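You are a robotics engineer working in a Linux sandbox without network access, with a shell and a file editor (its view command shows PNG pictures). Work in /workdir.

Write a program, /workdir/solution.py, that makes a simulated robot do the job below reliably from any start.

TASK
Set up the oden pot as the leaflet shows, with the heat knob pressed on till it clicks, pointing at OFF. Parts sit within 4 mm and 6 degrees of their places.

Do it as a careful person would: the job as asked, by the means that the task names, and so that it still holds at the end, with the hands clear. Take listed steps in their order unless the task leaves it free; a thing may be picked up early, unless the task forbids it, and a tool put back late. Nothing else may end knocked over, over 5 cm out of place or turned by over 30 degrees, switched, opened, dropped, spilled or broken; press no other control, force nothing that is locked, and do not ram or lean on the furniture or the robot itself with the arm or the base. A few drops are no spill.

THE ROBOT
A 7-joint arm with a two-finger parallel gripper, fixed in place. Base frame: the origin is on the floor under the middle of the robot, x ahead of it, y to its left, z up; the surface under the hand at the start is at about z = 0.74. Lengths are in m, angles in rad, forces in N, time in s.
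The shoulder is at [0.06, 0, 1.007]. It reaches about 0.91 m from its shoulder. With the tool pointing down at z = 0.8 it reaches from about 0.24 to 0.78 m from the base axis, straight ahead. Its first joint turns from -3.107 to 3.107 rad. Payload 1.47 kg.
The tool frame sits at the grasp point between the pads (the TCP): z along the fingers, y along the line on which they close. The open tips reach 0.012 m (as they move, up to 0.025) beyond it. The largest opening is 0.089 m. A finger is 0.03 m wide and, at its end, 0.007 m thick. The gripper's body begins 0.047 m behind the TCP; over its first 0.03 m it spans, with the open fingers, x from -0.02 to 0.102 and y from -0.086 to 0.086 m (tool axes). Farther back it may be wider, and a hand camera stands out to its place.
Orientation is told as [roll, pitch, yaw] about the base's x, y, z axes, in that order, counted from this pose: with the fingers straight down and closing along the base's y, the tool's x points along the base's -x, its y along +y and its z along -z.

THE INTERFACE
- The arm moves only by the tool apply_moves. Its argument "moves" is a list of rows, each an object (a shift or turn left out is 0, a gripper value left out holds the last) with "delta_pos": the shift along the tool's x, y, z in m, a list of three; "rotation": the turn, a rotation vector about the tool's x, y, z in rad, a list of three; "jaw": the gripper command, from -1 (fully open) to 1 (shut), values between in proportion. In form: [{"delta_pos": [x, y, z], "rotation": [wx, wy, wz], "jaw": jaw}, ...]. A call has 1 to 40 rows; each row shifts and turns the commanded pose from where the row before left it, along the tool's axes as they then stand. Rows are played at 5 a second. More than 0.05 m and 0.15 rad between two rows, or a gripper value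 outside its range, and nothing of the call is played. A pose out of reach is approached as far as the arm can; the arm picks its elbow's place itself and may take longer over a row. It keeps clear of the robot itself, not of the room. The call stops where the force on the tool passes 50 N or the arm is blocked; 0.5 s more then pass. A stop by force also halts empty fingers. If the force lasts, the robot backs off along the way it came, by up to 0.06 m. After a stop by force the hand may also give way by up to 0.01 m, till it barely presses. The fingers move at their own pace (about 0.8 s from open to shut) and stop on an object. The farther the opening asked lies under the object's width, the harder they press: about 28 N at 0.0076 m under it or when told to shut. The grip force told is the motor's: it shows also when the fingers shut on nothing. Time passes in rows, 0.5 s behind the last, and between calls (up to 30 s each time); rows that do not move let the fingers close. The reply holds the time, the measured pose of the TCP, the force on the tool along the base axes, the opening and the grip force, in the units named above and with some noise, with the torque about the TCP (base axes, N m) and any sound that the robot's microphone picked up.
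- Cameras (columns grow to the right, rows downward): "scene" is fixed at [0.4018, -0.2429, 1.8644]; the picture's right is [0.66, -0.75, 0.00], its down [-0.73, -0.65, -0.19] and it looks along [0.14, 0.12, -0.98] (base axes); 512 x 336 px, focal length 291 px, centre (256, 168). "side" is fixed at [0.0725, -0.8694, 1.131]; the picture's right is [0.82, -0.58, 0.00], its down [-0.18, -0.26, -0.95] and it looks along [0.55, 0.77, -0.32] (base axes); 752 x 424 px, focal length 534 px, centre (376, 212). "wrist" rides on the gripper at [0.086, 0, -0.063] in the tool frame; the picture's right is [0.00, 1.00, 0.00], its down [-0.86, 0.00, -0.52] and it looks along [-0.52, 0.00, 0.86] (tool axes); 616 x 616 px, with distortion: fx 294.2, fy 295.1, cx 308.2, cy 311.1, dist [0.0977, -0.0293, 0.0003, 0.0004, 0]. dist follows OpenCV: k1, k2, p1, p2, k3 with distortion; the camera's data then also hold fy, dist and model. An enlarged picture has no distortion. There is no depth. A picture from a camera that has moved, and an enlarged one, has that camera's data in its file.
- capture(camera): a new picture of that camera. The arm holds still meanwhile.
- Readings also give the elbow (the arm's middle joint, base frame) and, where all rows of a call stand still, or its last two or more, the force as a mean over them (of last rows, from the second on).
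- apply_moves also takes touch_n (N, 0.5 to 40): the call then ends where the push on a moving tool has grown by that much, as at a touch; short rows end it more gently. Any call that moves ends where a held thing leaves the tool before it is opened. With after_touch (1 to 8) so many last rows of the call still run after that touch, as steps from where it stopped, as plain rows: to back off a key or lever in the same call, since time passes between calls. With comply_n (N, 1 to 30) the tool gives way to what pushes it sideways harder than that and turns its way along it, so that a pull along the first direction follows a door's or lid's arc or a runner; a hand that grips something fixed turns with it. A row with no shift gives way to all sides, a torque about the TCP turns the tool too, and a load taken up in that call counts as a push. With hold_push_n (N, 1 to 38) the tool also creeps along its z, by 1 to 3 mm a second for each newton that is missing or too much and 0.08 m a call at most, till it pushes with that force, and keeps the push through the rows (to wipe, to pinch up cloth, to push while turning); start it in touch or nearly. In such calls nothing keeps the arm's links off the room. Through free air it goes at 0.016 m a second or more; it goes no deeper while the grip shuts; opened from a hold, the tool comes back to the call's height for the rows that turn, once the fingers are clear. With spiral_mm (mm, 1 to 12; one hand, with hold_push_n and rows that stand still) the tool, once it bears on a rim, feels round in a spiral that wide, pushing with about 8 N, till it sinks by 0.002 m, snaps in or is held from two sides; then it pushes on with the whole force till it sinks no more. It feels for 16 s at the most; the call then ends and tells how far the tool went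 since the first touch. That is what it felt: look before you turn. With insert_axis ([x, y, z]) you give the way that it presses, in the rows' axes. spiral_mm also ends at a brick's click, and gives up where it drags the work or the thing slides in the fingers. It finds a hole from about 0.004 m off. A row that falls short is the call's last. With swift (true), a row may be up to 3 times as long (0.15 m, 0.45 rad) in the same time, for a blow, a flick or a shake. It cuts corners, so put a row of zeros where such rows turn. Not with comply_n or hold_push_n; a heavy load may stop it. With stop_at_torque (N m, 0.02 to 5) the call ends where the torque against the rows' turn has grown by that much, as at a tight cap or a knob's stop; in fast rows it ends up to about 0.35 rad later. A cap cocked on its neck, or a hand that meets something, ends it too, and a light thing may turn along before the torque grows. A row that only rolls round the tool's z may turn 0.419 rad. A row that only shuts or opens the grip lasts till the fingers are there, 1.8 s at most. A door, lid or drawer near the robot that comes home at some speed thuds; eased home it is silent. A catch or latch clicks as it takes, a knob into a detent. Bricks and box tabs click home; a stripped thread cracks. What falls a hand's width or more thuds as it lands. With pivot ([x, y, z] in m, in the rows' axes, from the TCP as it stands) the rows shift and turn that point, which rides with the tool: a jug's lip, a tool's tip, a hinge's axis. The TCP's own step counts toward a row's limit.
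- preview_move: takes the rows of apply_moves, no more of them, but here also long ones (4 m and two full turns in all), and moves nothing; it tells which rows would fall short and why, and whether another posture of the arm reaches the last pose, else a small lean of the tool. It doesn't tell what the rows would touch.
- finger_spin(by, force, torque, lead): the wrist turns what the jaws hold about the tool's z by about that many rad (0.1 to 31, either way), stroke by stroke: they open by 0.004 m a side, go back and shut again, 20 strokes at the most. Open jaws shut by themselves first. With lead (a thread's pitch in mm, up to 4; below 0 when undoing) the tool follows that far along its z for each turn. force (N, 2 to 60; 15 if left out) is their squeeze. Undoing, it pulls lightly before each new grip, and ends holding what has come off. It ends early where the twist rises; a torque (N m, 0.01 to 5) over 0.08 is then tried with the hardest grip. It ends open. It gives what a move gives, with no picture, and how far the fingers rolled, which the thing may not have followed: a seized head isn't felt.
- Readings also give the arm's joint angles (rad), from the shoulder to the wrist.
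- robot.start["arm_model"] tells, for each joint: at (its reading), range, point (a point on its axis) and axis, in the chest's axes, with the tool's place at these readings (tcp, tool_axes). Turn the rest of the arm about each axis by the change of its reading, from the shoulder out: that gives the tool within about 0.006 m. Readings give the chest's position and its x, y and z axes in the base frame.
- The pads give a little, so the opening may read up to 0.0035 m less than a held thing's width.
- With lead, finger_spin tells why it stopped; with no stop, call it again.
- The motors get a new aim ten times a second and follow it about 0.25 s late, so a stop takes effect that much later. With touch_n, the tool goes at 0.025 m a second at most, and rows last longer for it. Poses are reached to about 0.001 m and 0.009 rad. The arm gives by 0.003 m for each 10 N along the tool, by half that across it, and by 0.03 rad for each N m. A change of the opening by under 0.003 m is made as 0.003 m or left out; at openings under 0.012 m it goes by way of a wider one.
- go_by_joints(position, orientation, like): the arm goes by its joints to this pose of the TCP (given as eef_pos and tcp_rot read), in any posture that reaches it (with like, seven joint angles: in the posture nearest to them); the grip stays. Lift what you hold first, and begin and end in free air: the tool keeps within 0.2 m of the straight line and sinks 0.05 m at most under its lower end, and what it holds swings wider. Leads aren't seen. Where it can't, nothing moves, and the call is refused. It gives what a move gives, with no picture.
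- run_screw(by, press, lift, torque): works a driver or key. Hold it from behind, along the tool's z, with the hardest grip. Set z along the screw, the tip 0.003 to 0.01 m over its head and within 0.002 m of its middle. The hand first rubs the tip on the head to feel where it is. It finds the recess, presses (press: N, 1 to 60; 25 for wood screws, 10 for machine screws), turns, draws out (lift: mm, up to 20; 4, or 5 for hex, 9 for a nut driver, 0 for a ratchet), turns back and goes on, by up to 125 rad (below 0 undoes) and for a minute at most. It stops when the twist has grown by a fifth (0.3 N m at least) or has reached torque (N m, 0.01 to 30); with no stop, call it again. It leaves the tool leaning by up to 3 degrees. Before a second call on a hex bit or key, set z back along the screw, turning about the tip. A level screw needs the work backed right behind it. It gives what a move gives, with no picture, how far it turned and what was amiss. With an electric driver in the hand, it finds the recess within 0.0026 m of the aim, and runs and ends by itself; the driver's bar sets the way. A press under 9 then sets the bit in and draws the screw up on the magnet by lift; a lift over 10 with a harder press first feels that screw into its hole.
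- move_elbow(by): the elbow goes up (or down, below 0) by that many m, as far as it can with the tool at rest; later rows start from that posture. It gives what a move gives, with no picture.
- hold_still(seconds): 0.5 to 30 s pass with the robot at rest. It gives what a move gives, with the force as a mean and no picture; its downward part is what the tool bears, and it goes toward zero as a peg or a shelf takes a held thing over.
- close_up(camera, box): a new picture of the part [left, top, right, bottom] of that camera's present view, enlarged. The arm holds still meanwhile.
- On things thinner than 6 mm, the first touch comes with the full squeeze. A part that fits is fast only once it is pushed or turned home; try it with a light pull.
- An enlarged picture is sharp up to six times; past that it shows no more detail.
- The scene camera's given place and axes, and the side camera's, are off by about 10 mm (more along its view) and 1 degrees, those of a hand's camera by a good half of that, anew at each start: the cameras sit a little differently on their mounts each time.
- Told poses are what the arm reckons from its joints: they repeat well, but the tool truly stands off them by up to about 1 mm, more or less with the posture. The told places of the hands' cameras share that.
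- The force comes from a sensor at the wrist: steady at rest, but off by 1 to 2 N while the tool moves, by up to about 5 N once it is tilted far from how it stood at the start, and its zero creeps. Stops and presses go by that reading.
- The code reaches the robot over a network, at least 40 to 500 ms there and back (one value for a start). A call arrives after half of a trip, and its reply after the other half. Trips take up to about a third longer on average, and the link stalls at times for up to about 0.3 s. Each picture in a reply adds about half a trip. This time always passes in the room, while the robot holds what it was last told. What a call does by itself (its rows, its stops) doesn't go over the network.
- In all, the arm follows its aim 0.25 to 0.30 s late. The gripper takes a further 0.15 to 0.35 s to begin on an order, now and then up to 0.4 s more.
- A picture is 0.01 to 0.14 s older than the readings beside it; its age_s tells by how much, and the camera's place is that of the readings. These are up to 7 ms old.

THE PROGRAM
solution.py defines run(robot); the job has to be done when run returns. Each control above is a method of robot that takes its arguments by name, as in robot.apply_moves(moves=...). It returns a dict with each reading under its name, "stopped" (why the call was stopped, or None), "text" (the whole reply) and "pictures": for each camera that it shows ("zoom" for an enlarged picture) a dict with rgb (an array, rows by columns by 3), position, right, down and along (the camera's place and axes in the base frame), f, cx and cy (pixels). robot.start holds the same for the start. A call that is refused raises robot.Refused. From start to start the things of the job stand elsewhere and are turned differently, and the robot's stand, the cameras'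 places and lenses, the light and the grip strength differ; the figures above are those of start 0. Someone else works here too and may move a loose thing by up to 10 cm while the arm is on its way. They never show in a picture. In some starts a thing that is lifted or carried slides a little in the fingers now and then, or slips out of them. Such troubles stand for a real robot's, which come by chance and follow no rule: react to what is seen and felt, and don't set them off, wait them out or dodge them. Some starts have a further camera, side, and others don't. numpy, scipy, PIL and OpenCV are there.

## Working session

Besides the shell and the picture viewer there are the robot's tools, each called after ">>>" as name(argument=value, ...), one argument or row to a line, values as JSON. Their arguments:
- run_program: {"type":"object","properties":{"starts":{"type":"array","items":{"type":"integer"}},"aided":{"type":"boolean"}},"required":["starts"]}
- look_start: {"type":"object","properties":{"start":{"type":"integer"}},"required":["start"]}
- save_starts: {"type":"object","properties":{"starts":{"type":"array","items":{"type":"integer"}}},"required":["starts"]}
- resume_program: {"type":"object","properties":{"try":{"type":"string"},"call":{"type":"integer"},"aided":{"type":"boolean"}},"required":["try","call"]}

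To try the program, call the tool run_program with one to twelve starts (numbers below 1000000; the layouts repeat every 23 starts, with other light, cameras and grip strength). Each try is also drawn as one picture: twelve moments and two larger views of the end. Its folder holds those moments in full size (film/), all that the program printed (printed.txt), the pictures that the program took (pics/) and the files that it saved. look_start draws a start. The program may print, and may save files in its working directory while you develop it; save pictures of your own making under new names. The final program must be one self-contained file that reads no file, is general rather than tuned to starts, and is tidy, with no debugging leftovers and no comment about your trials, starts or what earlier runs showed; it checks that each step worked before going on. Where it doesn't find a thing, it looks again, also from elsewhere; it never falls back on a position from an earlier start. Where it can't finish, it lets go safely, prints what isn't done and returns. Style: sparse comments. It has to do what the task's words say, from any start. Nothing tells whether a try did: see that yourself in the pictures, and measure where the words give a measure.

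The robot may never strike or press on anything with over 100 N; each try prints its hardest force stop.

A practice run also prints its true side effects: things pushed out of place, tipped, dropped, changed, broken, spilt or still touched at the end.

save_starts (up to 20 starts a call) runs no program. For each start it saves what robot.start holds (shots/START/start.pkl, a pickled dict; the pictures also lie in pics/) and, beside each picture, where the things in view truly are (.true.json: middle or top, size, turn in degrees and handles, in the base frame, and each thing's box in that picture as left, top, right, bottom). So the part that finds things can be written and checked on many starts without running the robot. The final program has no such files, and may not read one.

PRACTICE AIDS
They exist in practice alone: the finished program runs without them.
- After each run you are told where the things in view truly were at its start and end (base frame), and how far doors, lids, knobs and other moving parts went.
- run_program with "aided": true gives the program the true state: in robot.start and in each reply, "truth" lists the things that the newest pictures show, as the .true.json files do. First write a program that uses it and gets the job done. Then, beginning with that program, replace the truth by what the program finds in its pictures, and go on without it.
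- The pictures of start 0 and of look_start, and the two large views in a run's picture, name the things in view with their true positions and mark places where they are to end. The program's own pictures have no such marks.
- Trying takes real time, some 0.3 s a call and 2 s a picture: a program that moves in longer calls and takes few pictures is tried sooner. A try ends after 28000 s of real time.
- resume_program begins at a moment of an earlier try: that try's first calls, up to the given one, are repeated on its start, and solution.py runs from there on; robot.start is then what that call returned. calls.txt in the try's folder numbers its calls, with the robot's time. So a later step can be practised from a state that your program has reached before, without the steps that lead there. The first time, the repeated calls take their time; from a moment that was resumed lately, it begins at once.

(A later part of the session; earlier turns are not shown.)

```bash
cd /workdir/dev; cat src/a_geom.py src/b_kinds.py
```

```text
"""Sets up the oden pot in the leaflet's order, measuring everything with the hand camera."""
from collections import namedtuple
from itertools import chain, islice, product

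import cv2
import numpy as np
from scipy.optimize import least_squares
from scipy.spatial import ConvexHull
from scipy.spatial.transform import Rotation

MM = 1e-3
PI = np.pi
TABLE = 0.74
SHOULDER = np.array([0.06, 0.0])
DOWN = np.diag([1.0, -1.0, -1.0])
RANDOM = np.random.default_rng(0)


class Trouble(Exception):
    """A step did not work out."""


class Stuck(Exception):
    """There is no way to go on."""


# ---------------------------------------------------------------- geometry

def turn(vector):
    return cv2.Rodrigues(np.array(vector, float))[0]


def about_z(angle):
    return turn([0, 0, angle])


def rotvec(R):
    return Rotation.from_matrix(R[:3, :3]).as_rotvec()


def frame(position=(0, 0, 0), R=np.eye(3)):
    T = np.eye(4)
    T[:3, :3], T[:3, 3] = R, position
    return T


def straight(T):
    """Takes the rounding errors out of a frame."""
    return frame(T[:3, 3], turn(rotvec(T)))


def upright(x, y, z, yaw=0.0):
    return frame((x, y, z), about_z(yaw))


def inverse(T):
    return frame(-T[:3, :3].T @ T[:3, 3], T[:3, :3].T)


def apply(T, points):
    return np.asarray(points) @ T[:3, :3].T + T[:3, 3]


def shifted(T, x=0.0, y=0.0, z=0.0):
    return frame((x, y, z)) @ T


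def yaw_of(T):
    return np.arctan2(T[1, 0] - T[0, 1], T[0, 0] + T[1, 1])


def tilt_of(T):
    return np.arccos(np.clip(T[2, 2], -1, 1))


def wrap(angle, period=2 * PI):
    return (angle + period / 2) % period - period / 2


def unit(vectors):
    return vectors / (np.linalg.norm(vectors, axis=-1, keepdims=True) + 1e-12)


def to_polar(T):
    """Radius, azimuth, height, lean (two values) and heading of a tool pose, seen from the shoulder."""
    x, y = T[:2, 3] - SHOULDER
    azimuth = np.arctan2(y, x)
    R = about_z(-azimuth) @ T[:3, :3]
    lean = unit(np.cross([0, 0, -1.0], R[:, 2])) * np.arccos(np.clip(-R[2, 2], -1, 1))
    flat = turn(-lean) @ R
    return np.array([np.hypot(x, y), azimuth, T[2, 3], lean[0], lean[1], np.arctan2(flat[1, 0], flat[0, 0])])


def from_polar(state):
    radius, azimuth, height, lean_x, lean_y, heading = state
    x, y = SHOULDER + radius * np.array([np.cos(azimuth), np.sin(azimuth)])
    return frame((x, y, height), about_z(azimuth) @ turn([lean_x, lean_y, 0]) @ about_z(heading) @ DOWN)


def oblong(x0, x1, y0, y1, z):
    return np.array([[x0, y0, z], [x1, y0, z], [x1, y1, z], [x0, y1, z]]) * MM


def ring(radius, z, x=0.0, y=0.0, count=16):
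    a = (np.arange(count) + 0.5) * 2 * PI / count
    return np.c_[x + radius * np.cos(a), y + radius * np.sin(a), np.full(count, z)] * MM


def along(a, b, spacing):
    return np.linspace(a, b, int(np.linalg.norm(b - a) / spacing) + 2)


class Solid:
    """A convex body between two outlines."""

    def __init__(self, first, second):
        self.first, self.second = first, second
        self.corners = np.vstack([first, second])
        self.planes = np.unique(ConvexHull(self.corners).equations.round(6), axis=0)

    def skin(self, spacing):
        """Points on its sides and ends."""
        rims = []
        for outline in (self.first, self.second):
            centre = outline.mean(0)
            for share in np.linspace(0, 1, int(np.abs(outline - centre).max() / spacing) + 2)[1:-1]:
                rims.append(centre + share * (outline - centre))
        for share in np.linspace(0, 1, int(np.abs(self.second - self.first).max() / spacing) + 2):
            rims.append(self.first + share * (self.second - self.first))
        return np.vstack([along(a, b, spacing)[1:] for rim in rims for a, b in zip(rim, np.roll(rim, 1, 0))])

    def hides(self, eye, points, margin):
        """Which points are behind it, seen from the eye; a margin above zero swells it."""
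        normals, offsets = self.planes[:, :3], self.planes[:, 3] - margin
        here, there = points @ normals.T + offsets, normals @ eye + offsets
        cross = here / np.where(here == there, 1e-12, here - there)
        enter = np.where(here > 0, np.where(there > 0, 2, cross), 0).max(1)
        leave = np.where((here <= 0) & (there > 0), cross, 1).min(1)
        return enter < leave

    def distances(self, eye, rays):
        """How far along each ray it lies; infinite where the ray misses it."""
        planes = self.planes.astype(np.float32)
        rates = planes[:, :3] @ rays.T
        cross = -(planes[:, :3] @ eye + planes[:, 3])[:, None] / np.where(rates == 0, 1e-9, rates)
        enter, leave = np.where(rates < 0, cross, 0).max(0), np.where(rates >= 0, cross, np.inf).min(0)
        return np.where(enter < leave, enter, np.inf)


def box(x0, x1, y0, y1, z0, z1):
    return Solid(oblong(x0, x1, y0, y1, z0), oblong(x0, x1, y0, y1, z1))


def drum(r0, r1, z0, z1, x=0.0, y=0.0):
    return Solid(ring(r0, z0, x, y), ring(r1, z1, x, y))


def tray(x, y, wall, floor, top):
    return [box(-x, x, -y, y, 0, floor), box(-x, x, -y, wall - y, 0, top), box(-x, x, y - wall, y, 0, top),
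            box(-x, wall - x, -y, y, 0, top), box(x - wall, x, -y, y, 0, top)]


# An edge point is a row: place, direction, the normals of its two faces, and 1 if it only shows as a contour.

UP = np.array([0, 0, 1.0])


def stroke(a, b, first, second, spacing=5.0, contour=0):
    a, b = np.array(a, float), np.array(b, float)
    count = max(2, int(np.linalg.norm(b - a) / spacing))
    points = a + (b - a) * np.linspace(0, 1, count + 2)[1:-1, None]
    return np.c_[points * MM, np.tile(np.r_[unit(b - a), first, second, contour], (count, 1))]


def outline(corners, normal, spacing=5.0):
    return np.vstack([stroke(a, b, normal, normal, spacing) for a, b in zip(corners, np.roll(corners, -1, 0))])


def brim(x0, x1, y0, y1, z, up=1, out=1, spacing=5.0):
    """The four edges between a level face and the walls that face out or in."""
    corners = oblong(x0, x1, y0, y1, z) / MM
    return np.vstack([stroke(a, b, up * UP, out * unit(np.cross(b - a, UP)), spacing)
                      for a, b in zip(corners, np.roll(corners, -1, 0))])


def posts(x, y, z0, z1, spacing=5.0):
    return np.vstack([stroke((i * x, j * y, z0), (i * x, j * y, z1), (i, 0, 0), (0, j, 0), spacing)
                      for i, j in product((1, -1), repeat=2)])


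def circle(radius, z, first=(0, 1), second=(0, 1), x=0.0, y=0.0, count=36):
    """The faces' normals are given as outward and upward parts."""
    out = ring(1 / MM, 0, count=count)
    return np.c_[ring(radius, z, x, y, count), np.cross(UP, out), first[0] * out + first[1] * UP,
                 second[0] * out + second[1] * UP, np.zeros(count)]


def flank(r0, r1, z0, z1, spacing=5.0):
    out = ring(1 / MM, 0, count=32)
    normals = np.roll(out, 1, 0) + out + 2 * (r0 - r1) / (z1 - z0) * UP
    return np.vstack([stroke(r0 * o + z0 * UP, r1 * o + z1 * UP, a, b, spacing, 1)
                      for o, a, b in zip(out, normals, np.roll(normals, -1, 0))])


def dots(places, z):
    """Points that show from all sides."""
    return np.array([[x * MM, y * MM, z * MM, 1, 0, 0, *UP, *-UP, 0] for x, y in places])


def facing(edges, eyes):
    """Which edge points are turned to each eye."""
    first, second = [eyes @ n.T > (n * edges[:, :3]).sum(1) for n in (edges[:, 6:9], edges[:, 9:12])]
    return np.where(edges[:, 12] > 0, first != second, first | second)


# ---------------------------------------------------------------- the things (mm, from the middle of their foot)

# across: the closing line's angle, None on round things; floor: lowest height for the fingertips;
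# slack: how far the closing line may be off, so that the thing turns into line; rough: a cost, on grips that
# only serve to set it down elsewhere; side: the roll about x after which this is a grip from above.
Grip = namedtuple('Grip', 'x y across floor width opening slack rough side', defaults=(0.0, 0.0, 0.0))


# Bounds on warmth, greenness and brightness, counted from the table's colour.
COLOURS = {'table': ((-1, -1, -9), (0.1, 1, 9)), 'grey': ((0.22, -0.04, -9), (0.52, 0.04, 9)),
           'white': ((0.22, -0.04, 0.15), (0.52, 0.04, 9)), 'dark': ((0.2, -0.04, -9), (0.5, 0.06, -0.15)),
           'wood': ((0.58, 0.025, -9), (1.2, 0.16, 9)), 'brown': ((0.55, -0.2, -9), (1.3, -0.02, 0.3)),
           'cool': ((-1, -1, -9), (0.5, 1, 9)), 'warm': ((0.35, -0.03, -9), (1.2, 0.16, 9)),
           'copper': ((1.0, -1, -9), (9, 0.02, -0.1)), 'yellow': ((0.4, 0.05, -9), (1.5, 1, 9))}


class Kind:
    """period: the turn after which it looks the same; sides: the quarter turns by which it can topple."""

    def __init__(self, name, solids, edges, paint, period, grips=(), details=(), sides=0):
        self.name, self.solids, self.period, self.grips, self.sides = name, solids, period, grips, sides
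        self.round = any(grip.across is None for grip in grips)
        self.edges = np.vstack([*edges, *details])
        self.sketch = np.random.default_rng(0).permutation(np.vstack(edges))[:200]
        self.paint = np.vstack([np.zeros((0, 13))] + list(paint.values()))
        self.tints = np.array([list(COLOURS).index(colour) for colour, spots in paint.items() for _ in spots], int)
        self.skin = np.vstack([solid.skin(0.012) for solid in solids])
        self.height = self.skin[:, 2].max()
        self.radius = np.linalg.norm(self.skin[:, :2], axis=1).max()
        self.middle = frame((0, 0, self.height / 2))

    def rolled(self, angle):
        """A turn about the line through its middle along x."""
        return self.middle @ frame(R=turn([angle, 0, 0])) @ inverse(self.middle)


def divider(name, half, slots, mouth, spots):
    """The slots run from the middle height to the edge at the height of the mouth."""
    edges, holes = [posts(half, 1.5, 0, 56), brim(-half, half, -1.5, 1.5, 56 - mouth, up=np.sign(28 - mouth))], []
    for left, right in zip([-half] + [x + 4.3 for x in slots], [x - 4.3 for x in slots] + [half]):
        edges.append(brim(left, right, -1.5, 1.5, mouth, up=np.sign(mouth - 28)))
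    for side, x, end in product((1, -1), slots, (1, -1)):
        edges.append(stroke((x + 2.2 * end, 1.5 * side, 28), (x + 2.2 * end, 1.5 * side, 5 + 0.82 * mouth), (0, side, 0), (0, side, 0), 3))
    for side, column, z in product((1, -1), range(-8, 9), (32.1, 43.4)):
        x = 12.05 * column
        if abs(x) < half - 8 and min(abs(x - slot) for slot in slots) > 6:
            holes += [np.r_[(x + 2 * i) * MM, 1.5 * side * MM, (z + 2 * j) * MM, j, 0, i, 0, side, 0, 0, side, 0, 0]
                      for i, j in ((1, 0), (-1, 0), (0, 1), (0, -1))]
    grips = [Grip(x, 0, PI / 2, 30, 3, 15) for x in spots]
    grips += [Grip(x, 0, PI / 2, floor, 3, 15, 0, floor / 20 - 1, side)
              for x, floor, side in product((0, 42, -42, half - 24, 24 - half, half - 10, 10 - half), (30, 41, 49), (0, PI))]
    grips += [Grip(x, 0, PI / 2, 27.7, 56, 68, 0, 2, side) for x, side in product((0, 20, -20, 45, -45), (PI / 2, -PI / 2))]
    return Kind(name, [box(-half, half, -1.5, 1.5, 0, 56)], edges, {}, PI, grips, details=holes, sides=2)


def lid(name, period, pierced):
    grips = [Grip(x, 0, PI / 2, 17, 12, 35) for x in (0, 15, -15)]
    grips += [Grip(x, 0, PI / 2, 17, 12, 70, 0.9, 0.5) for x in (0, 25, -25)]
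    edges = [brim(-55, 55, -83, 83, 14), brim(-55, 55, -83, 83, 5.3, up=-1), brim(-45.5, 45.5, -5.5, 5.5, 35.5)]
    board, middle = dots(product((-49, 20, 49), (-76, -40, 0, 40, 76)), 12), dots(ring(9 / MM, 0, -16.3 / MM, 39.3 / MM, 5)[:, :2], 10)
    if pierced:
        edges.append(circle(27, 14, x=-16.3, y=39.3, count=60))
    paint = {'wood': board, 'cool': middle} if pierced else {'wood': np.vstack([board, middle, middle * np.r_[-1, -1, np.ones(11)]])}
    return Kind(name, [box(-55, 55, -83, 83, 5.3, 14), box(-46, 46, -6, 6, 14, 36), box(-45, 45, -70, 70, 0, 5.3)],
                edges, paint, period, grips)


HEATER = Kind('oden heater',
              [box(-156, 156, -95, 95, 0, 24), box(-156, 156, -95, -83, 0, 70), box(-156, 156, 83, 95, 0, 70),
               box(-156, -144, -95, 95, 0, 70), box(82, 156, -95, 95, 0, 70), drum(3, 3, 70, 82, 119, -45),
               drum(25, 25, 70, 80, 119, 42)],
              [outline(oblong(84.2, 154.2, -80, -10, 70.3) / MM, UP, 3), circle(66, 24.7, x=-31, count=80), circle(19.8, 24.7, x=-31),
               brim(-155, 155, -94.4, 94.4, 70, spacing=8), circle(25, 80, x=119, y=42)],
              {'brown': dots([*product((-150, -75, 0, 75, 150), (-89, 89)), (-150, -30), (-150, 30), (95, 3), (145, 3)], 70),
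               'white': dots(product((100, 138), (-64, -45, -26)), 70), 'grey': circle(42, 24.7, x=-31, count=8)}, 2 * PI)
STAND = Kind('divider stand', [box(-65, 65, -50, 50, 0, 24)],
             [brim(-65, 65, -50, 50, 0, up=-1), posts(65, 50, 0, 24)]
             + [brim(-65, 65, *ends, 24, spacing=8) for ends in ((-50, -38.3), (-33.7, -2.3), (2.3, 33.7), (38.3, 50))],
             {'wood': dots(product((-56, -20, 20, 56), (-44, -18, 18, 44)), 22)}, PI)
LEAFLET = Kind('leaflet', [Solid(oblong(0, 193, -210, 210, 0), oblong(136, 142, -210, 210, 265))],
               [outline([(138, 210, 265), (0, 210, 1), (0, -210, 1), (138, -210, 265)], (-0.87, 0, 0.5), 10)],
               {'white': outline([(135, 204, 260), (3, 204, 6), (3, -204, 6), (135, -204, 260)], (-0.87, 0, 0.5), 40)}, 2 * PI)
KNOB = Kind('heat knob', [drum(17, 15.6, 0, 19.2)],
            [circle(15.6, 19.2, (1, 0.3)), circle(17, 0, (1, 0), (0, -1)), flank(17, 17, 0, 11, 3), circle(4, 0, (0, -1), (0, -1), count=16),
             outline([(4.25, 13.2, 20), (4.25, -4, 20), (0, -16.8, 20), (-4.25, -4, 20), (-4.25, 13.2, 20)], UP, 1.5)],
            {'dark': dots(product((-10, 10), (-6, 0, 6)), 15), 'white': stroke((0, -10, 20), (0, 14, 20), UP, UP, 7)},
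            2 * PI, [Grip(0, 0, None, 4, 34, 55), Grip(0, 0, None, 3, 34, 55, 0, 0.5, PI)], sides=2)
PAN = Kind('inner pan', tray(110, 80, 2.8, 3.5, 70),
           [brim(-110, 110, -80, 80, 70), brim(-107.2, 107.2, -77.2, 77.2, 70, out=-1), posts(110, 80, 0, 70, 8),
            brim(-110, 110, -80, 80, 0, up=-1, spacing=12), brim(-107.2, 107.2, -77.2, 77.2, 3.5, up=0, out=-1, spacing=12)],
           {'grey': dots(product((-100, -35, 35, 100), (-70, 0, 70)), 66)}, PI, [Grip(0, y, PI / 2, 48, 3, 25) for y in (78.6, -78.6)])
LONG = divider('long divider', 106, (-36.2, 36.2), 56, (0, 20, -20, 45, -45))
SHORT = divider('short divider', 76, (0,), 0, (28, -28, 42, -42))
SLOTS = ((LONG, 36), (SHORT, 0), (SHORT, -36))
RACK = Kind('loaded stand', STAND.solids + [box(-kind.radius / MM, kind.radius / MM, y - 1.5, y + 1.5, 10, 66) for kind, y in SLOTS],
            [brim(-kind.radius / MM, kind.radius / MM, y + 2.5, y + 5.5, 66) for kind, y in SLOTS] + [STAND.edges[::3]],
            {'warm': dots(product((-45, 0, 45), (-44, -18, 18)), 24)}, 2 * PI)
BASKET = Kind('tofu basket', tray(28, 28, 2, 3, 33) + [box(-25.3, 25.3, -2, 2, 0, 57)],
              [brim(-28, 28, -28, 28, 33, spacing=3), brim(-25.3, 25.3, -2, 2, 57, spacing=3), brim(-27, 27, -27, 27, 0, up=-1),
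               posts(27, 27, 0, 32), posts(25.3, 2, 35, 57)],
              {'copper': np.vstack([dots(product((-20, 20), repeat=2), z) for z in (6, 25)] + [dots([(-18, 0), (0, 0), (18, 0)], 48)])}, PI,
              [Grip(0, 0, PI / 2, 36, 4, 22), Grip(0, 0, PI / 2, 40, 4, 14), Grip(0, 0, PI / 2, 36, 4, 45, 0.6, 0.5),
               *[Grip(0, 0, across, floor, 56, 84, 0.3, 0.5, side) for across in (0, PI / 2) for floor, side in ((8, 0), (32, PI))]],
              sides=2)
PIERCED = lid('pierced lid', 2 * PI, True)
PLAIN = lid('plain lid', PI, False)
WARMER = Kind('sake warmer', [drum(24.7, 24.7, 0, 125)],
              [circle(24.5, 125, (1, 0)), circle(21.5, 125), circle(24.9, 118, (1, 0), (1, 0)), circle(24.9, 100, (1, 0), (1, 0)),
               circle(24.5, 0, (1, 0), (0, -1)), flank(24.5, 24.5, 0, 125, 8)],
              {'yellow': circle(24.9, 109, (1, 0), (1, 0), count=16), 'dark': circle(12, 125, count=6)}, 0,
              [Grip(0, 0, None, 101, 49, 68), Grip(0, 0, None, 50, 49, 68, 0, 0.05)], sides=1)
MUSTARD = Kind('mustard pot', [drum(19, 23.2, 0, 14), drum(23.2, 23.2, 14, 40), drum(21, 18, 40, 46), drum(5, 6, 46, 55)],
               [circle(6, 55, (1, 0), count=16), circle(18.1, 45.9, (1, 1)), circle(20.7, 42.3, (1, 1), (1, 1)),
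                circle(23.2, 40, (1, 0), (1, 1)), circle(19, 0, (1, 0), (0, -1)), flank(23.2, 23.2, 16, 40)],
               {'yellow': circle(23.2, 26, (1, 0), (1, 0), count=16), 'brown': circle(12, 46, count=8)}, 0,
               [Grip(0, 0, None, 15, 46, 66)], sides=1)

FENCE = Kind('room beside the table', [box(0, 300, -600, 600, 0, 500)], [posts(1, 1, 0, 1)], {}, PI)


def joined(things):
    """The first thing with the others in it, as one kind that shows what is seen from above."""
    places = [inverse(things[0].pose) @ thing.pose for thing in things]
    solids = [Solid(apply(T, solid.first), apply(T, solid.second)) for T, thing in zip(places, things) for solid in thing.kind.solids]

    def from_above(rows, T):
        rows = np.c_[apply(T, rows[:, :3]), (rows[:, 3:12].reshape(-1, 3) @ T[:3, :3].T).reshape(-1, 9), rows[:, 12]]
        return rows[~np.any([solid.hides(UP, rows[:, :3], -0.001) for solid in solids], axis=0)]

    kind = things[0].kind
    paint = {list(COLOURS)[tint]: from_above(kind.paint[kind.tints == tint], places[0]) for tint in set(kind.tints)}
    return Kind(kind.name, solids, [from_above(thing.kind.edges, T) for T, thing in zip(places, things)], paint, kind.period)


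class Thing:
    """pose is None while it is not known; last is where it was then seen or lost; sure: it needs no closer look."""

    def __init__(self, kind, pose=None):
        self.kind, self.pose, self.last, self.sure, self.placed = kind, pose, None, False, False
        self.tries, self.cramped, self.failed_holds, self.past_pushes = 0, False, [], []

    def meets(self, points):
        local = apply(inverse(self.pose), points)
        return any((local @ solid.planes[:, :3].T + solid.planes[:, 3] < 0.001).all(1).any() for solid in self.kind.solids)

    def lose(self):
        self.last = self.last if self.pose is None else self.pose
        self.pose, self.sure, self.placed = None, False, False
```

```bash
cd /workdir/dev; cat src/c_arm.py src/d_view.py
```

```text
# ---------------------------------------------------------------- the arm

def tip_reach(width):
    """How far the fingertips stand beyond the TCP at an opening."""
    return np.interp(width / MM, [0, 12, 34, 50, 70, 89], [24.7, 25.3, 24.8, 23.1, 18.9, 12.5]) * MM


def finger_solids(width):
    """Each finger is a pad, a rib on its back and a knuckle."""
    half, tip = width / MM / 2, tip_reach(width) / MM
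    parts = [box(-15, 15, half, half + 7.3, tip - 38, tip), box(-7, 7, half, half + 15, tip - 38, tip - 8),
             Solid(oblong(-15, 15, half, half + 15, tip - 38), oblong(-15, 15, half, half + 42, -47))]
    return parts + [Solid(part.first * [1, -1, 1], part.second * [1, -1, 1]) for part in parts]


PALM = np.vstack([solid.skin(0.015) for solid in (box(-25, 25, -86, 86, -85, -47), box(0, 104, -30, 30, -95, -45),
                                                  drum(48, 48, -270, -85))])
BALL = unit(np.array([p for p in product(np.linspace(-1, 1, 7), repeat=3) if max(map(abs, p)) == 1 and p[2] <= 0]))
FELL_SHORT = 'the arm fell short'


class Arm:
    def __init__(self, robot):
        self.robot = robot
        start, model = robot.start, robot.start['arm_model']
        chest = frame(start['chest position'], np.array(start['chest axes']).T)
        self.zero, self.limits = np.array(model['at']), np.array(model['range'])
        self.pivots, self.axes = apply(chest, model['point']), unit(np.array(model['axis']) @ chest[:3, :3].T)
        self.tool = chest @ frame(model['tcp'], Rotation.from_matrix(np.array(model['tool_axes']).T).as_matrix())
        self.sounds = []
        self.read(start)
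        self.aim = self.pose

    def forward(self, joints):
        R, shift, pivots, axes = np.eye(3), np.zeros(3), [], []
        for pivot, axis, angle in zip(self.pivots, self.axes, joints - self.zero):
            pivots.append(R @ pivot + shift)
            axes.append(R @ axis)
            R = R @ turn(axis * angle)
            shift = pivots[-1] - R @ pivot
        return frame(shift, R) @ self.tool, np.array(pivots), np.array(axes)

    def solve(self, T):
        """Joint angles for a pose with the elbow up, or None where it is too near the arm's limits."""
        _, azimuth, _, _, _, heading = to_polar(T)
        joints = np.array([azimuth, 0.3, 0, 1.4, 0, 1.3, -heading])
        for _ in range(25):
            now, pivots, axes = self.forward(joints)
            error = np.r_[T[:3, 3] - now[:3, 3], cv2.Rodrigues(T[:3, :3] @ now[:3, :3].T)[0].ravel()]
            if np.abs(error).max() < 1e-4:
                inside = np.all(joints > self.limits[:, 0] + 0.1) and np.all(joints < self.limits[:, 1] - 0.1)
                return joints if inside and joints[3] > 0.66 and joints[5] > 0.12 and abs(joints[6]) < 2.7 else None
            jacobian = np.vstack([np.cross(axes, now[:3, 3] - pivots).T, axes.T])
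            jacobian[:, 2] = 0
            step = jacobian.T @ np.linalg.solve(jacobian @ jacobian.T + 1e-5 * np.eye(6), error)
            joints += step * min(1, 0.4 / np.abs(step).max())
            joints[3] = max(joints[3], 0.5)
        return None

    def within_reach(self, T):
        """The pose, leaned outward or righted as far as it takes to reach it."""
        state = to_polar(T)
        for angle, way in product(np.arange(0, 1.2, 0.04), ([0, 1], unit(state[3:5]))):
            leaned = from_polar(state - angle * np.r_[0, 0, 0, way, 0])
            if self.solve(leaned) is not None:
                return leaned
        return T

    def link_points(self, joints):
        pivots = self.forward(joints)[1]
        wrist, elbow = pivots[5], pivots[3]
        return np.vstack([wrist + 0.075 * BALL] + [wrist + s * (elbow - wrist) + 0.06 * BALL for s in (0.25, 0.5)])

    def read(self, reply):
        R = Rotation.from_euler('xyz', reply['tcp_rot']).as_matrix() @ np.diag([-1.0, 1, -1])
        self.reply, self.pose, self.width = reply, frame(reply['eef_pos'], R), reply['width']
        self.joints = np.array(reply['joint angles'])
        self.sounds += [reply['heard']] if reply.get('heard') else []
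        return reply

    def jump(self, T):
        """Goes to a pose by the joints, which also sets the posture right."""
        joints = self.solve(T)
        angles = Rotation.from_matrix(T[:3, :3] @ np.diag([-1.0, 1, -1])).as_euler('xyz')
        try:
            reply = self.robot.go_by_joints(position=T[:3, 3].tolist(), orientation=angles.tolist(),
                                            like=None if joints is None else joints.tolist())
        except self.robot.Refused:
            return False
        self.read(reply)
        self.aim = self.pose if reply['stopped'] else T
        return not reply['stopped']

    def play(self, poses, **options):
        """Runs through the poses, a row each; tells why it was stopped, if it was."""
        for first in range(0, len(poses), 40):
            batch = [self.aim] + list(poses[first:first + 40])
            steps = [inverse(a) @ b for a, b in zip(batch, batch[1:])]
            rows = [{'delta_pos': step[:3, 3].tolist(), 'rotation': rotvec(step).tolist()} for step in steps]
            stopped = self.read(self.robot.apply_moves(moves=rows, **options))['stopped']
            self.aim = batch[-1]
            if 'out of reach' in self.reply['text'] or np.linalg.norm((self.aim - self.pose)[:3, 3]) > 0.03:
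                stopped = stopped or FELL_SHORT
            if stopped:
                kept = np.linalg.norm(rotvec(inverse(self.aim) @ self.pose)) < 0.012
                self.aim = frame(self.pose[:3, 3], (self.aim if kept else self.pose)[:3, :3])
                return stopped
        return None

    def line(self, T, pace=0.02, **options):
        shift, twist = T[:3, 3] - self.aim[:3, 3], rotvec(inverse(self.aim) @ T)
        count = int(max(np.linalg.norm(shift) / pace, np.linalg.norm(twist) / 0.07)) + 1
        shares = np.arange(1, count + 1) / count
        return self.play([frame(self.aim[:3, 3] + s * shift, self.aim[:3, :3] @ turn(s * twist)) for s in shares], **options)

    def settle(self, T):
        """Goes to a nearby pose and takes out any drift between the aim and the measured pose."""
        for _ in range(3):
            stopped = self.line(T, touch_n=10)
            error = inverse(T) @ self.pose
            if stopped or (np.linalg.norm(error[:3, 3]) < 0.001 and np.linalg.norm(rotvec(error)) < 0.01):
                return stopped
            self.aim = self.pose
        return None

    def set_opening(self, width):
        self.read(self.robot.apply_moves(moves=[{'jaw': float(np.clip(1 - width / 0.0445, -1, 1))}, {}]))
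        return self.width

    def feel(self):
        """The force and the torque on the resting tool."""
        reply = self.read(self.robot.hold_still(seconds=0.5))
        return np.array([reply['mean force'], reply['ft_torque']])


def spread(states, pace):
    """Rows through polar waypoints, easing off at each one."""
    poses = []
    for a, b in zip(states, states[1:]):
        change = b - a
        length = max(np.linalg.norm(change[:3] * [1, max(a[0], b[0]), 1]) / pace,
                     (abs(change[1] + change[5]) + np.linalg.norm(change[3:5]) + 0.5 * abs(change[1])) / (2.8 * pace))
        if length > 0.01:
            weights = np.ones(int(length) + 2)
            weights[[0, -1]] = 0.5
            poses += [from_polar(a + share * change) for share in np.cumsum(weights) / weights.sum()]
    return poses


# ---------------------------------------------------------------- pictures

CAMERA = frame((0.0862, 0, -0.0631), np.array([[0, 1, 0], [-0.8556, 0, -0.5177], [-0.5177, 0, 0.8556]]).T)
BINS = 8
WIDE = (0.007, 0.005, 0.003, 0.002, 0.001)


def nudge(step):
    return frame(step[:3], turn(step[3:]))


class View:
    """A picture of the hand camera. The mount correction is shared by all views and changes in place."""

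    def __init__(self, picture, mount, tool, width):
        self.mount, self.tool, self.width = mount, tool, width
        axes = np.array([picture['right'], picture['down'], picture['along']]).T
        self.told = frame(apply(tool, CAMERA[:3, 3]), Rotation.from_matrix(axes).as_matrix())
        self.lens = np.array([[picture['f'], 0, picture['cx'] - 0.5],
                              [0, picture.get('fy', picture['f']), picture['cy'] - 0.5], [0, 0, 1]])
        self.rgb = np.ascontiguousarray(picture['rgb'])
        if picture.get('dist') is not None:
            bent, self.lens = self.lens, self.lens @ np.diag([1.06, 1.06, 1])
            maps = cv2.initUndistortRectifyMap(bent, np.array(picture['dist'], float), None, self.lens,
                                               self.rgb.shape[1::-1], cv2.CV_32FC1)
            self.rgb = cv2.remap(self.rgb, *maps, cv2.INTER_CUBIC, borderMode=cv2.BORDER_REPLICATE)
        self.size = np.array(self.rgb.shape[1::-1])
        self.image = cv2.GaussianBlur(np.sqrt(self.rgb.astype(np.float32) + 8), (0, 0), 0.8)
        self.cached = None

    def clues(self, table):
        self.cached = self.cached or Clues(self, table)
        return self.cached

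    def camera(self):
        return self.told @ nudge(self.mount)

    def matrix(self):
        return self.lens @ inverse(self.camera())[:3]

    def project(self, points):
        matrix = self.matrix()
        pixels = points @ matrix[:, :3].T + matrix[:, 3]
        return pixels[..., :2] / np.maximum(pixels[..., 2:], 0.01)

    def shown(self, kind, pose, others):
        """The edge points of a thing that nothing hides in this picture."""
        eye = self.camera()[:3, 3]
        edges = kind.edges[facing(kind.edges, apply(inverse(pose), eye))]
        pixels = self.project(apply(pose, edges[:, :3]))
        edges = edges[((pixels > 6) & (pixels < self.size - 6)).all(1)]
        covers = [(pose, kind.solids, -0.001), (self.tool, finger_solids(self.width), 0.001)]
        for place, solids, margin in covers + [(other.pose, other.kind.solids, 0.0005) for other in others]:
            there, points = apply(inverse(place), eye), apply(inverse(place) @ pose, edges[:, :3])
            edges = edges[~np.any([solid.hides(there, points, margin) for solid in solids], axis=0)]
        return edges

    def trace(self, edges, pose, span):
        """Seeks each edge across its course. Gives the planes of sight through the finds, and their contrast."""
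        points = apply(pose, edges[:, :3])
        pixels = self.project(points)
        course = unit(self.project(points + 1e-4 * edges[:, 3:6] @ pose[:3, :3].T) - pixels)
        across = course[:, ::-1] * [1, -1]
        reach = np.clip(span * self.lens[0, 0] / apply(inverse(self.camera()), points)[:, 2], 1.5, 24)[:, None]
        steps = np.arange(-np.ceil(reach.max()) - 2, np.ceil(reach.max()) + 2.1, 0.5)
        grid = (pixels[:, None, None] + steps[:, None, None] * across[:, None, None]
                + np.arange(-2, 3)[:, None] * course[:, None, None]).astype(np.float32).reshape(len(points), -1, 2)
        profile = cv2.remap(self.image, grid[..., 0], grid[..., 1], cv2.INTER_LINEAR, borderMode=cv2.BORDER_REPLICATE)
        profile = profile.reshape(len(points), -1, 5, 3).mean(2)
        slope = np.linalg.norm(profile[:, 2:] - profile[:, :-2], axis=2)
        left, middle, right, steps = slope[:, :-2], slope[:, 1:-1], slope[:, 2:], steps[2:-2]
        merit = ((middle >= left) & (middle > right)) * middle / (middle + 1) * np.exp(-(steps / reach) ** 2) * (abs(steps) <= reach)
        best = np.arange(len(points)), merit.argmax(1)
        offset = steps[best[1]] + 0.25 * (left - right)[best] / np.minimum((left - 2 * middle + right)[best], -1e-6)
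        lines = np.c_[across, -(across * pixels).sum(1) - offset]
        return unit(lines @ self.lens), middle[best] * (merit[best] > 0)


Sight = namedtuple('Sight', 'view points planes contrast')


def sights_of(kind, pose, views, others, span):
    shown = [(view, view.shown(kind, pose, others)) for view in views]
    return [Sight(view, edges[:, :3], *view.trace(edges, pose, span)) for view, edges in shown if len(edges) > 5]


def misses(sight, pose):
    """How far the model's points lie from the edges found, and how far they may."""
    local = apply(inverse(sight.view.camera()) @ pose, sight.points)
    return (local * sight.planes).sum(1), 0.0002 + 0.5 * local[:, 2] / sight.view.lens[0, 0], local


def adjust(pose, sights, prior, freedom, span, mount_freedom=None):
    """Moves a pose onto the edges found. freedom is a frame and the six spreads of the prior in it."""
    axes, spreads = freedom
    for _ in range(5):
        away = inverse(axes) @ pose @ inverse(prior) @ axes
        weights = 1 / np.r_[spreads, np.full(6, 1e-9) if mount_freedom is None else mount_freedom] ** 2
        normal = np.diag(weights)
        pull = -weights * np.r_[away[:3, 3], rotvec(away), sights[0].view.mount * (mount_freedom is not None)]
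        for sight in sights:
            miss, noise, local = misses(sight, pose)
            to_axes = inverse(axes) @ sight.view.camera()
            planes = sight.planes @ to_axes[:3, :3].T
            slopes = np.c_[planes, np.cross(apply(to_axes, local), planes), -sight.planes, np.cross(sight.planes, local)]
            trust = np.clip(sight.contrast / 0.5 - 0.3, 0, 1) / (1 + (miss / (0.6 * noise + 0.2 * span)) ** 2) ** 2
            trust *= min(1, 40 / len(miss)) / noise ** 2
            normal += slopes.T @ (trust[:, None] * slopes)
            pull -= slopes.T @ (trust * miss)
        step = np.linalg.solve(normal, pull)
        pose = axes @ nudge(step[:6]) @ inverse(axes) @ pose
        if mount_freedom is not None:
            sights[0].view.mount += step[6:]
    return straight(pose)


def fit(kind, pose, views, others, freedom, prior=None, spans=(0.003, 0.002, 0.0012, 0.0008), mount_freedom=None):
    """The pose that best matches the edges, and the share of the visible edges that it explains."""
    prior = pose if prior is None else prior
    for span in spans:
        sights = sights_of(kind, pose, views, others, span)
        if not sights:
            return pose, 0.0
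        pose = adjust(pose, sights, prior, freedom, span, mount_freedom)
    hits = [(abs(miss) < 1.5 * noise) & (sight.contrast > 0.3) for sight in sights for miss, noise, _ in [misses(sight, pose)]]
    return pose, np.concatenate(hits).sum() / (sum(map(len, hits)) + 10)


def polish(kind, pose, views, others, spreads):
    """Fits a pose that is nearly right, from several starts: the two edges of a thin wall are easily mixed up."""
    fits = []
    for step in [0] if kind in (LONG, SHORT) else [0.0018] if kind in (PAN, BASKET) else [0.0018, 0.0045]:
        fits += [fit(kind, pose @ frame((x, y, 0)), views, others, (pose, spreads), pose, (0.0015, 0.001, 0.0008))
                 for x, y in product({0, step, -step}, repeat=2)]
        best = max(fits, key=lambda found: found[1] - 25 * np.linalg.norm((found[0] - pose)[:3, 3]))
        if best[1] > 0.75:
            break
    return best
```

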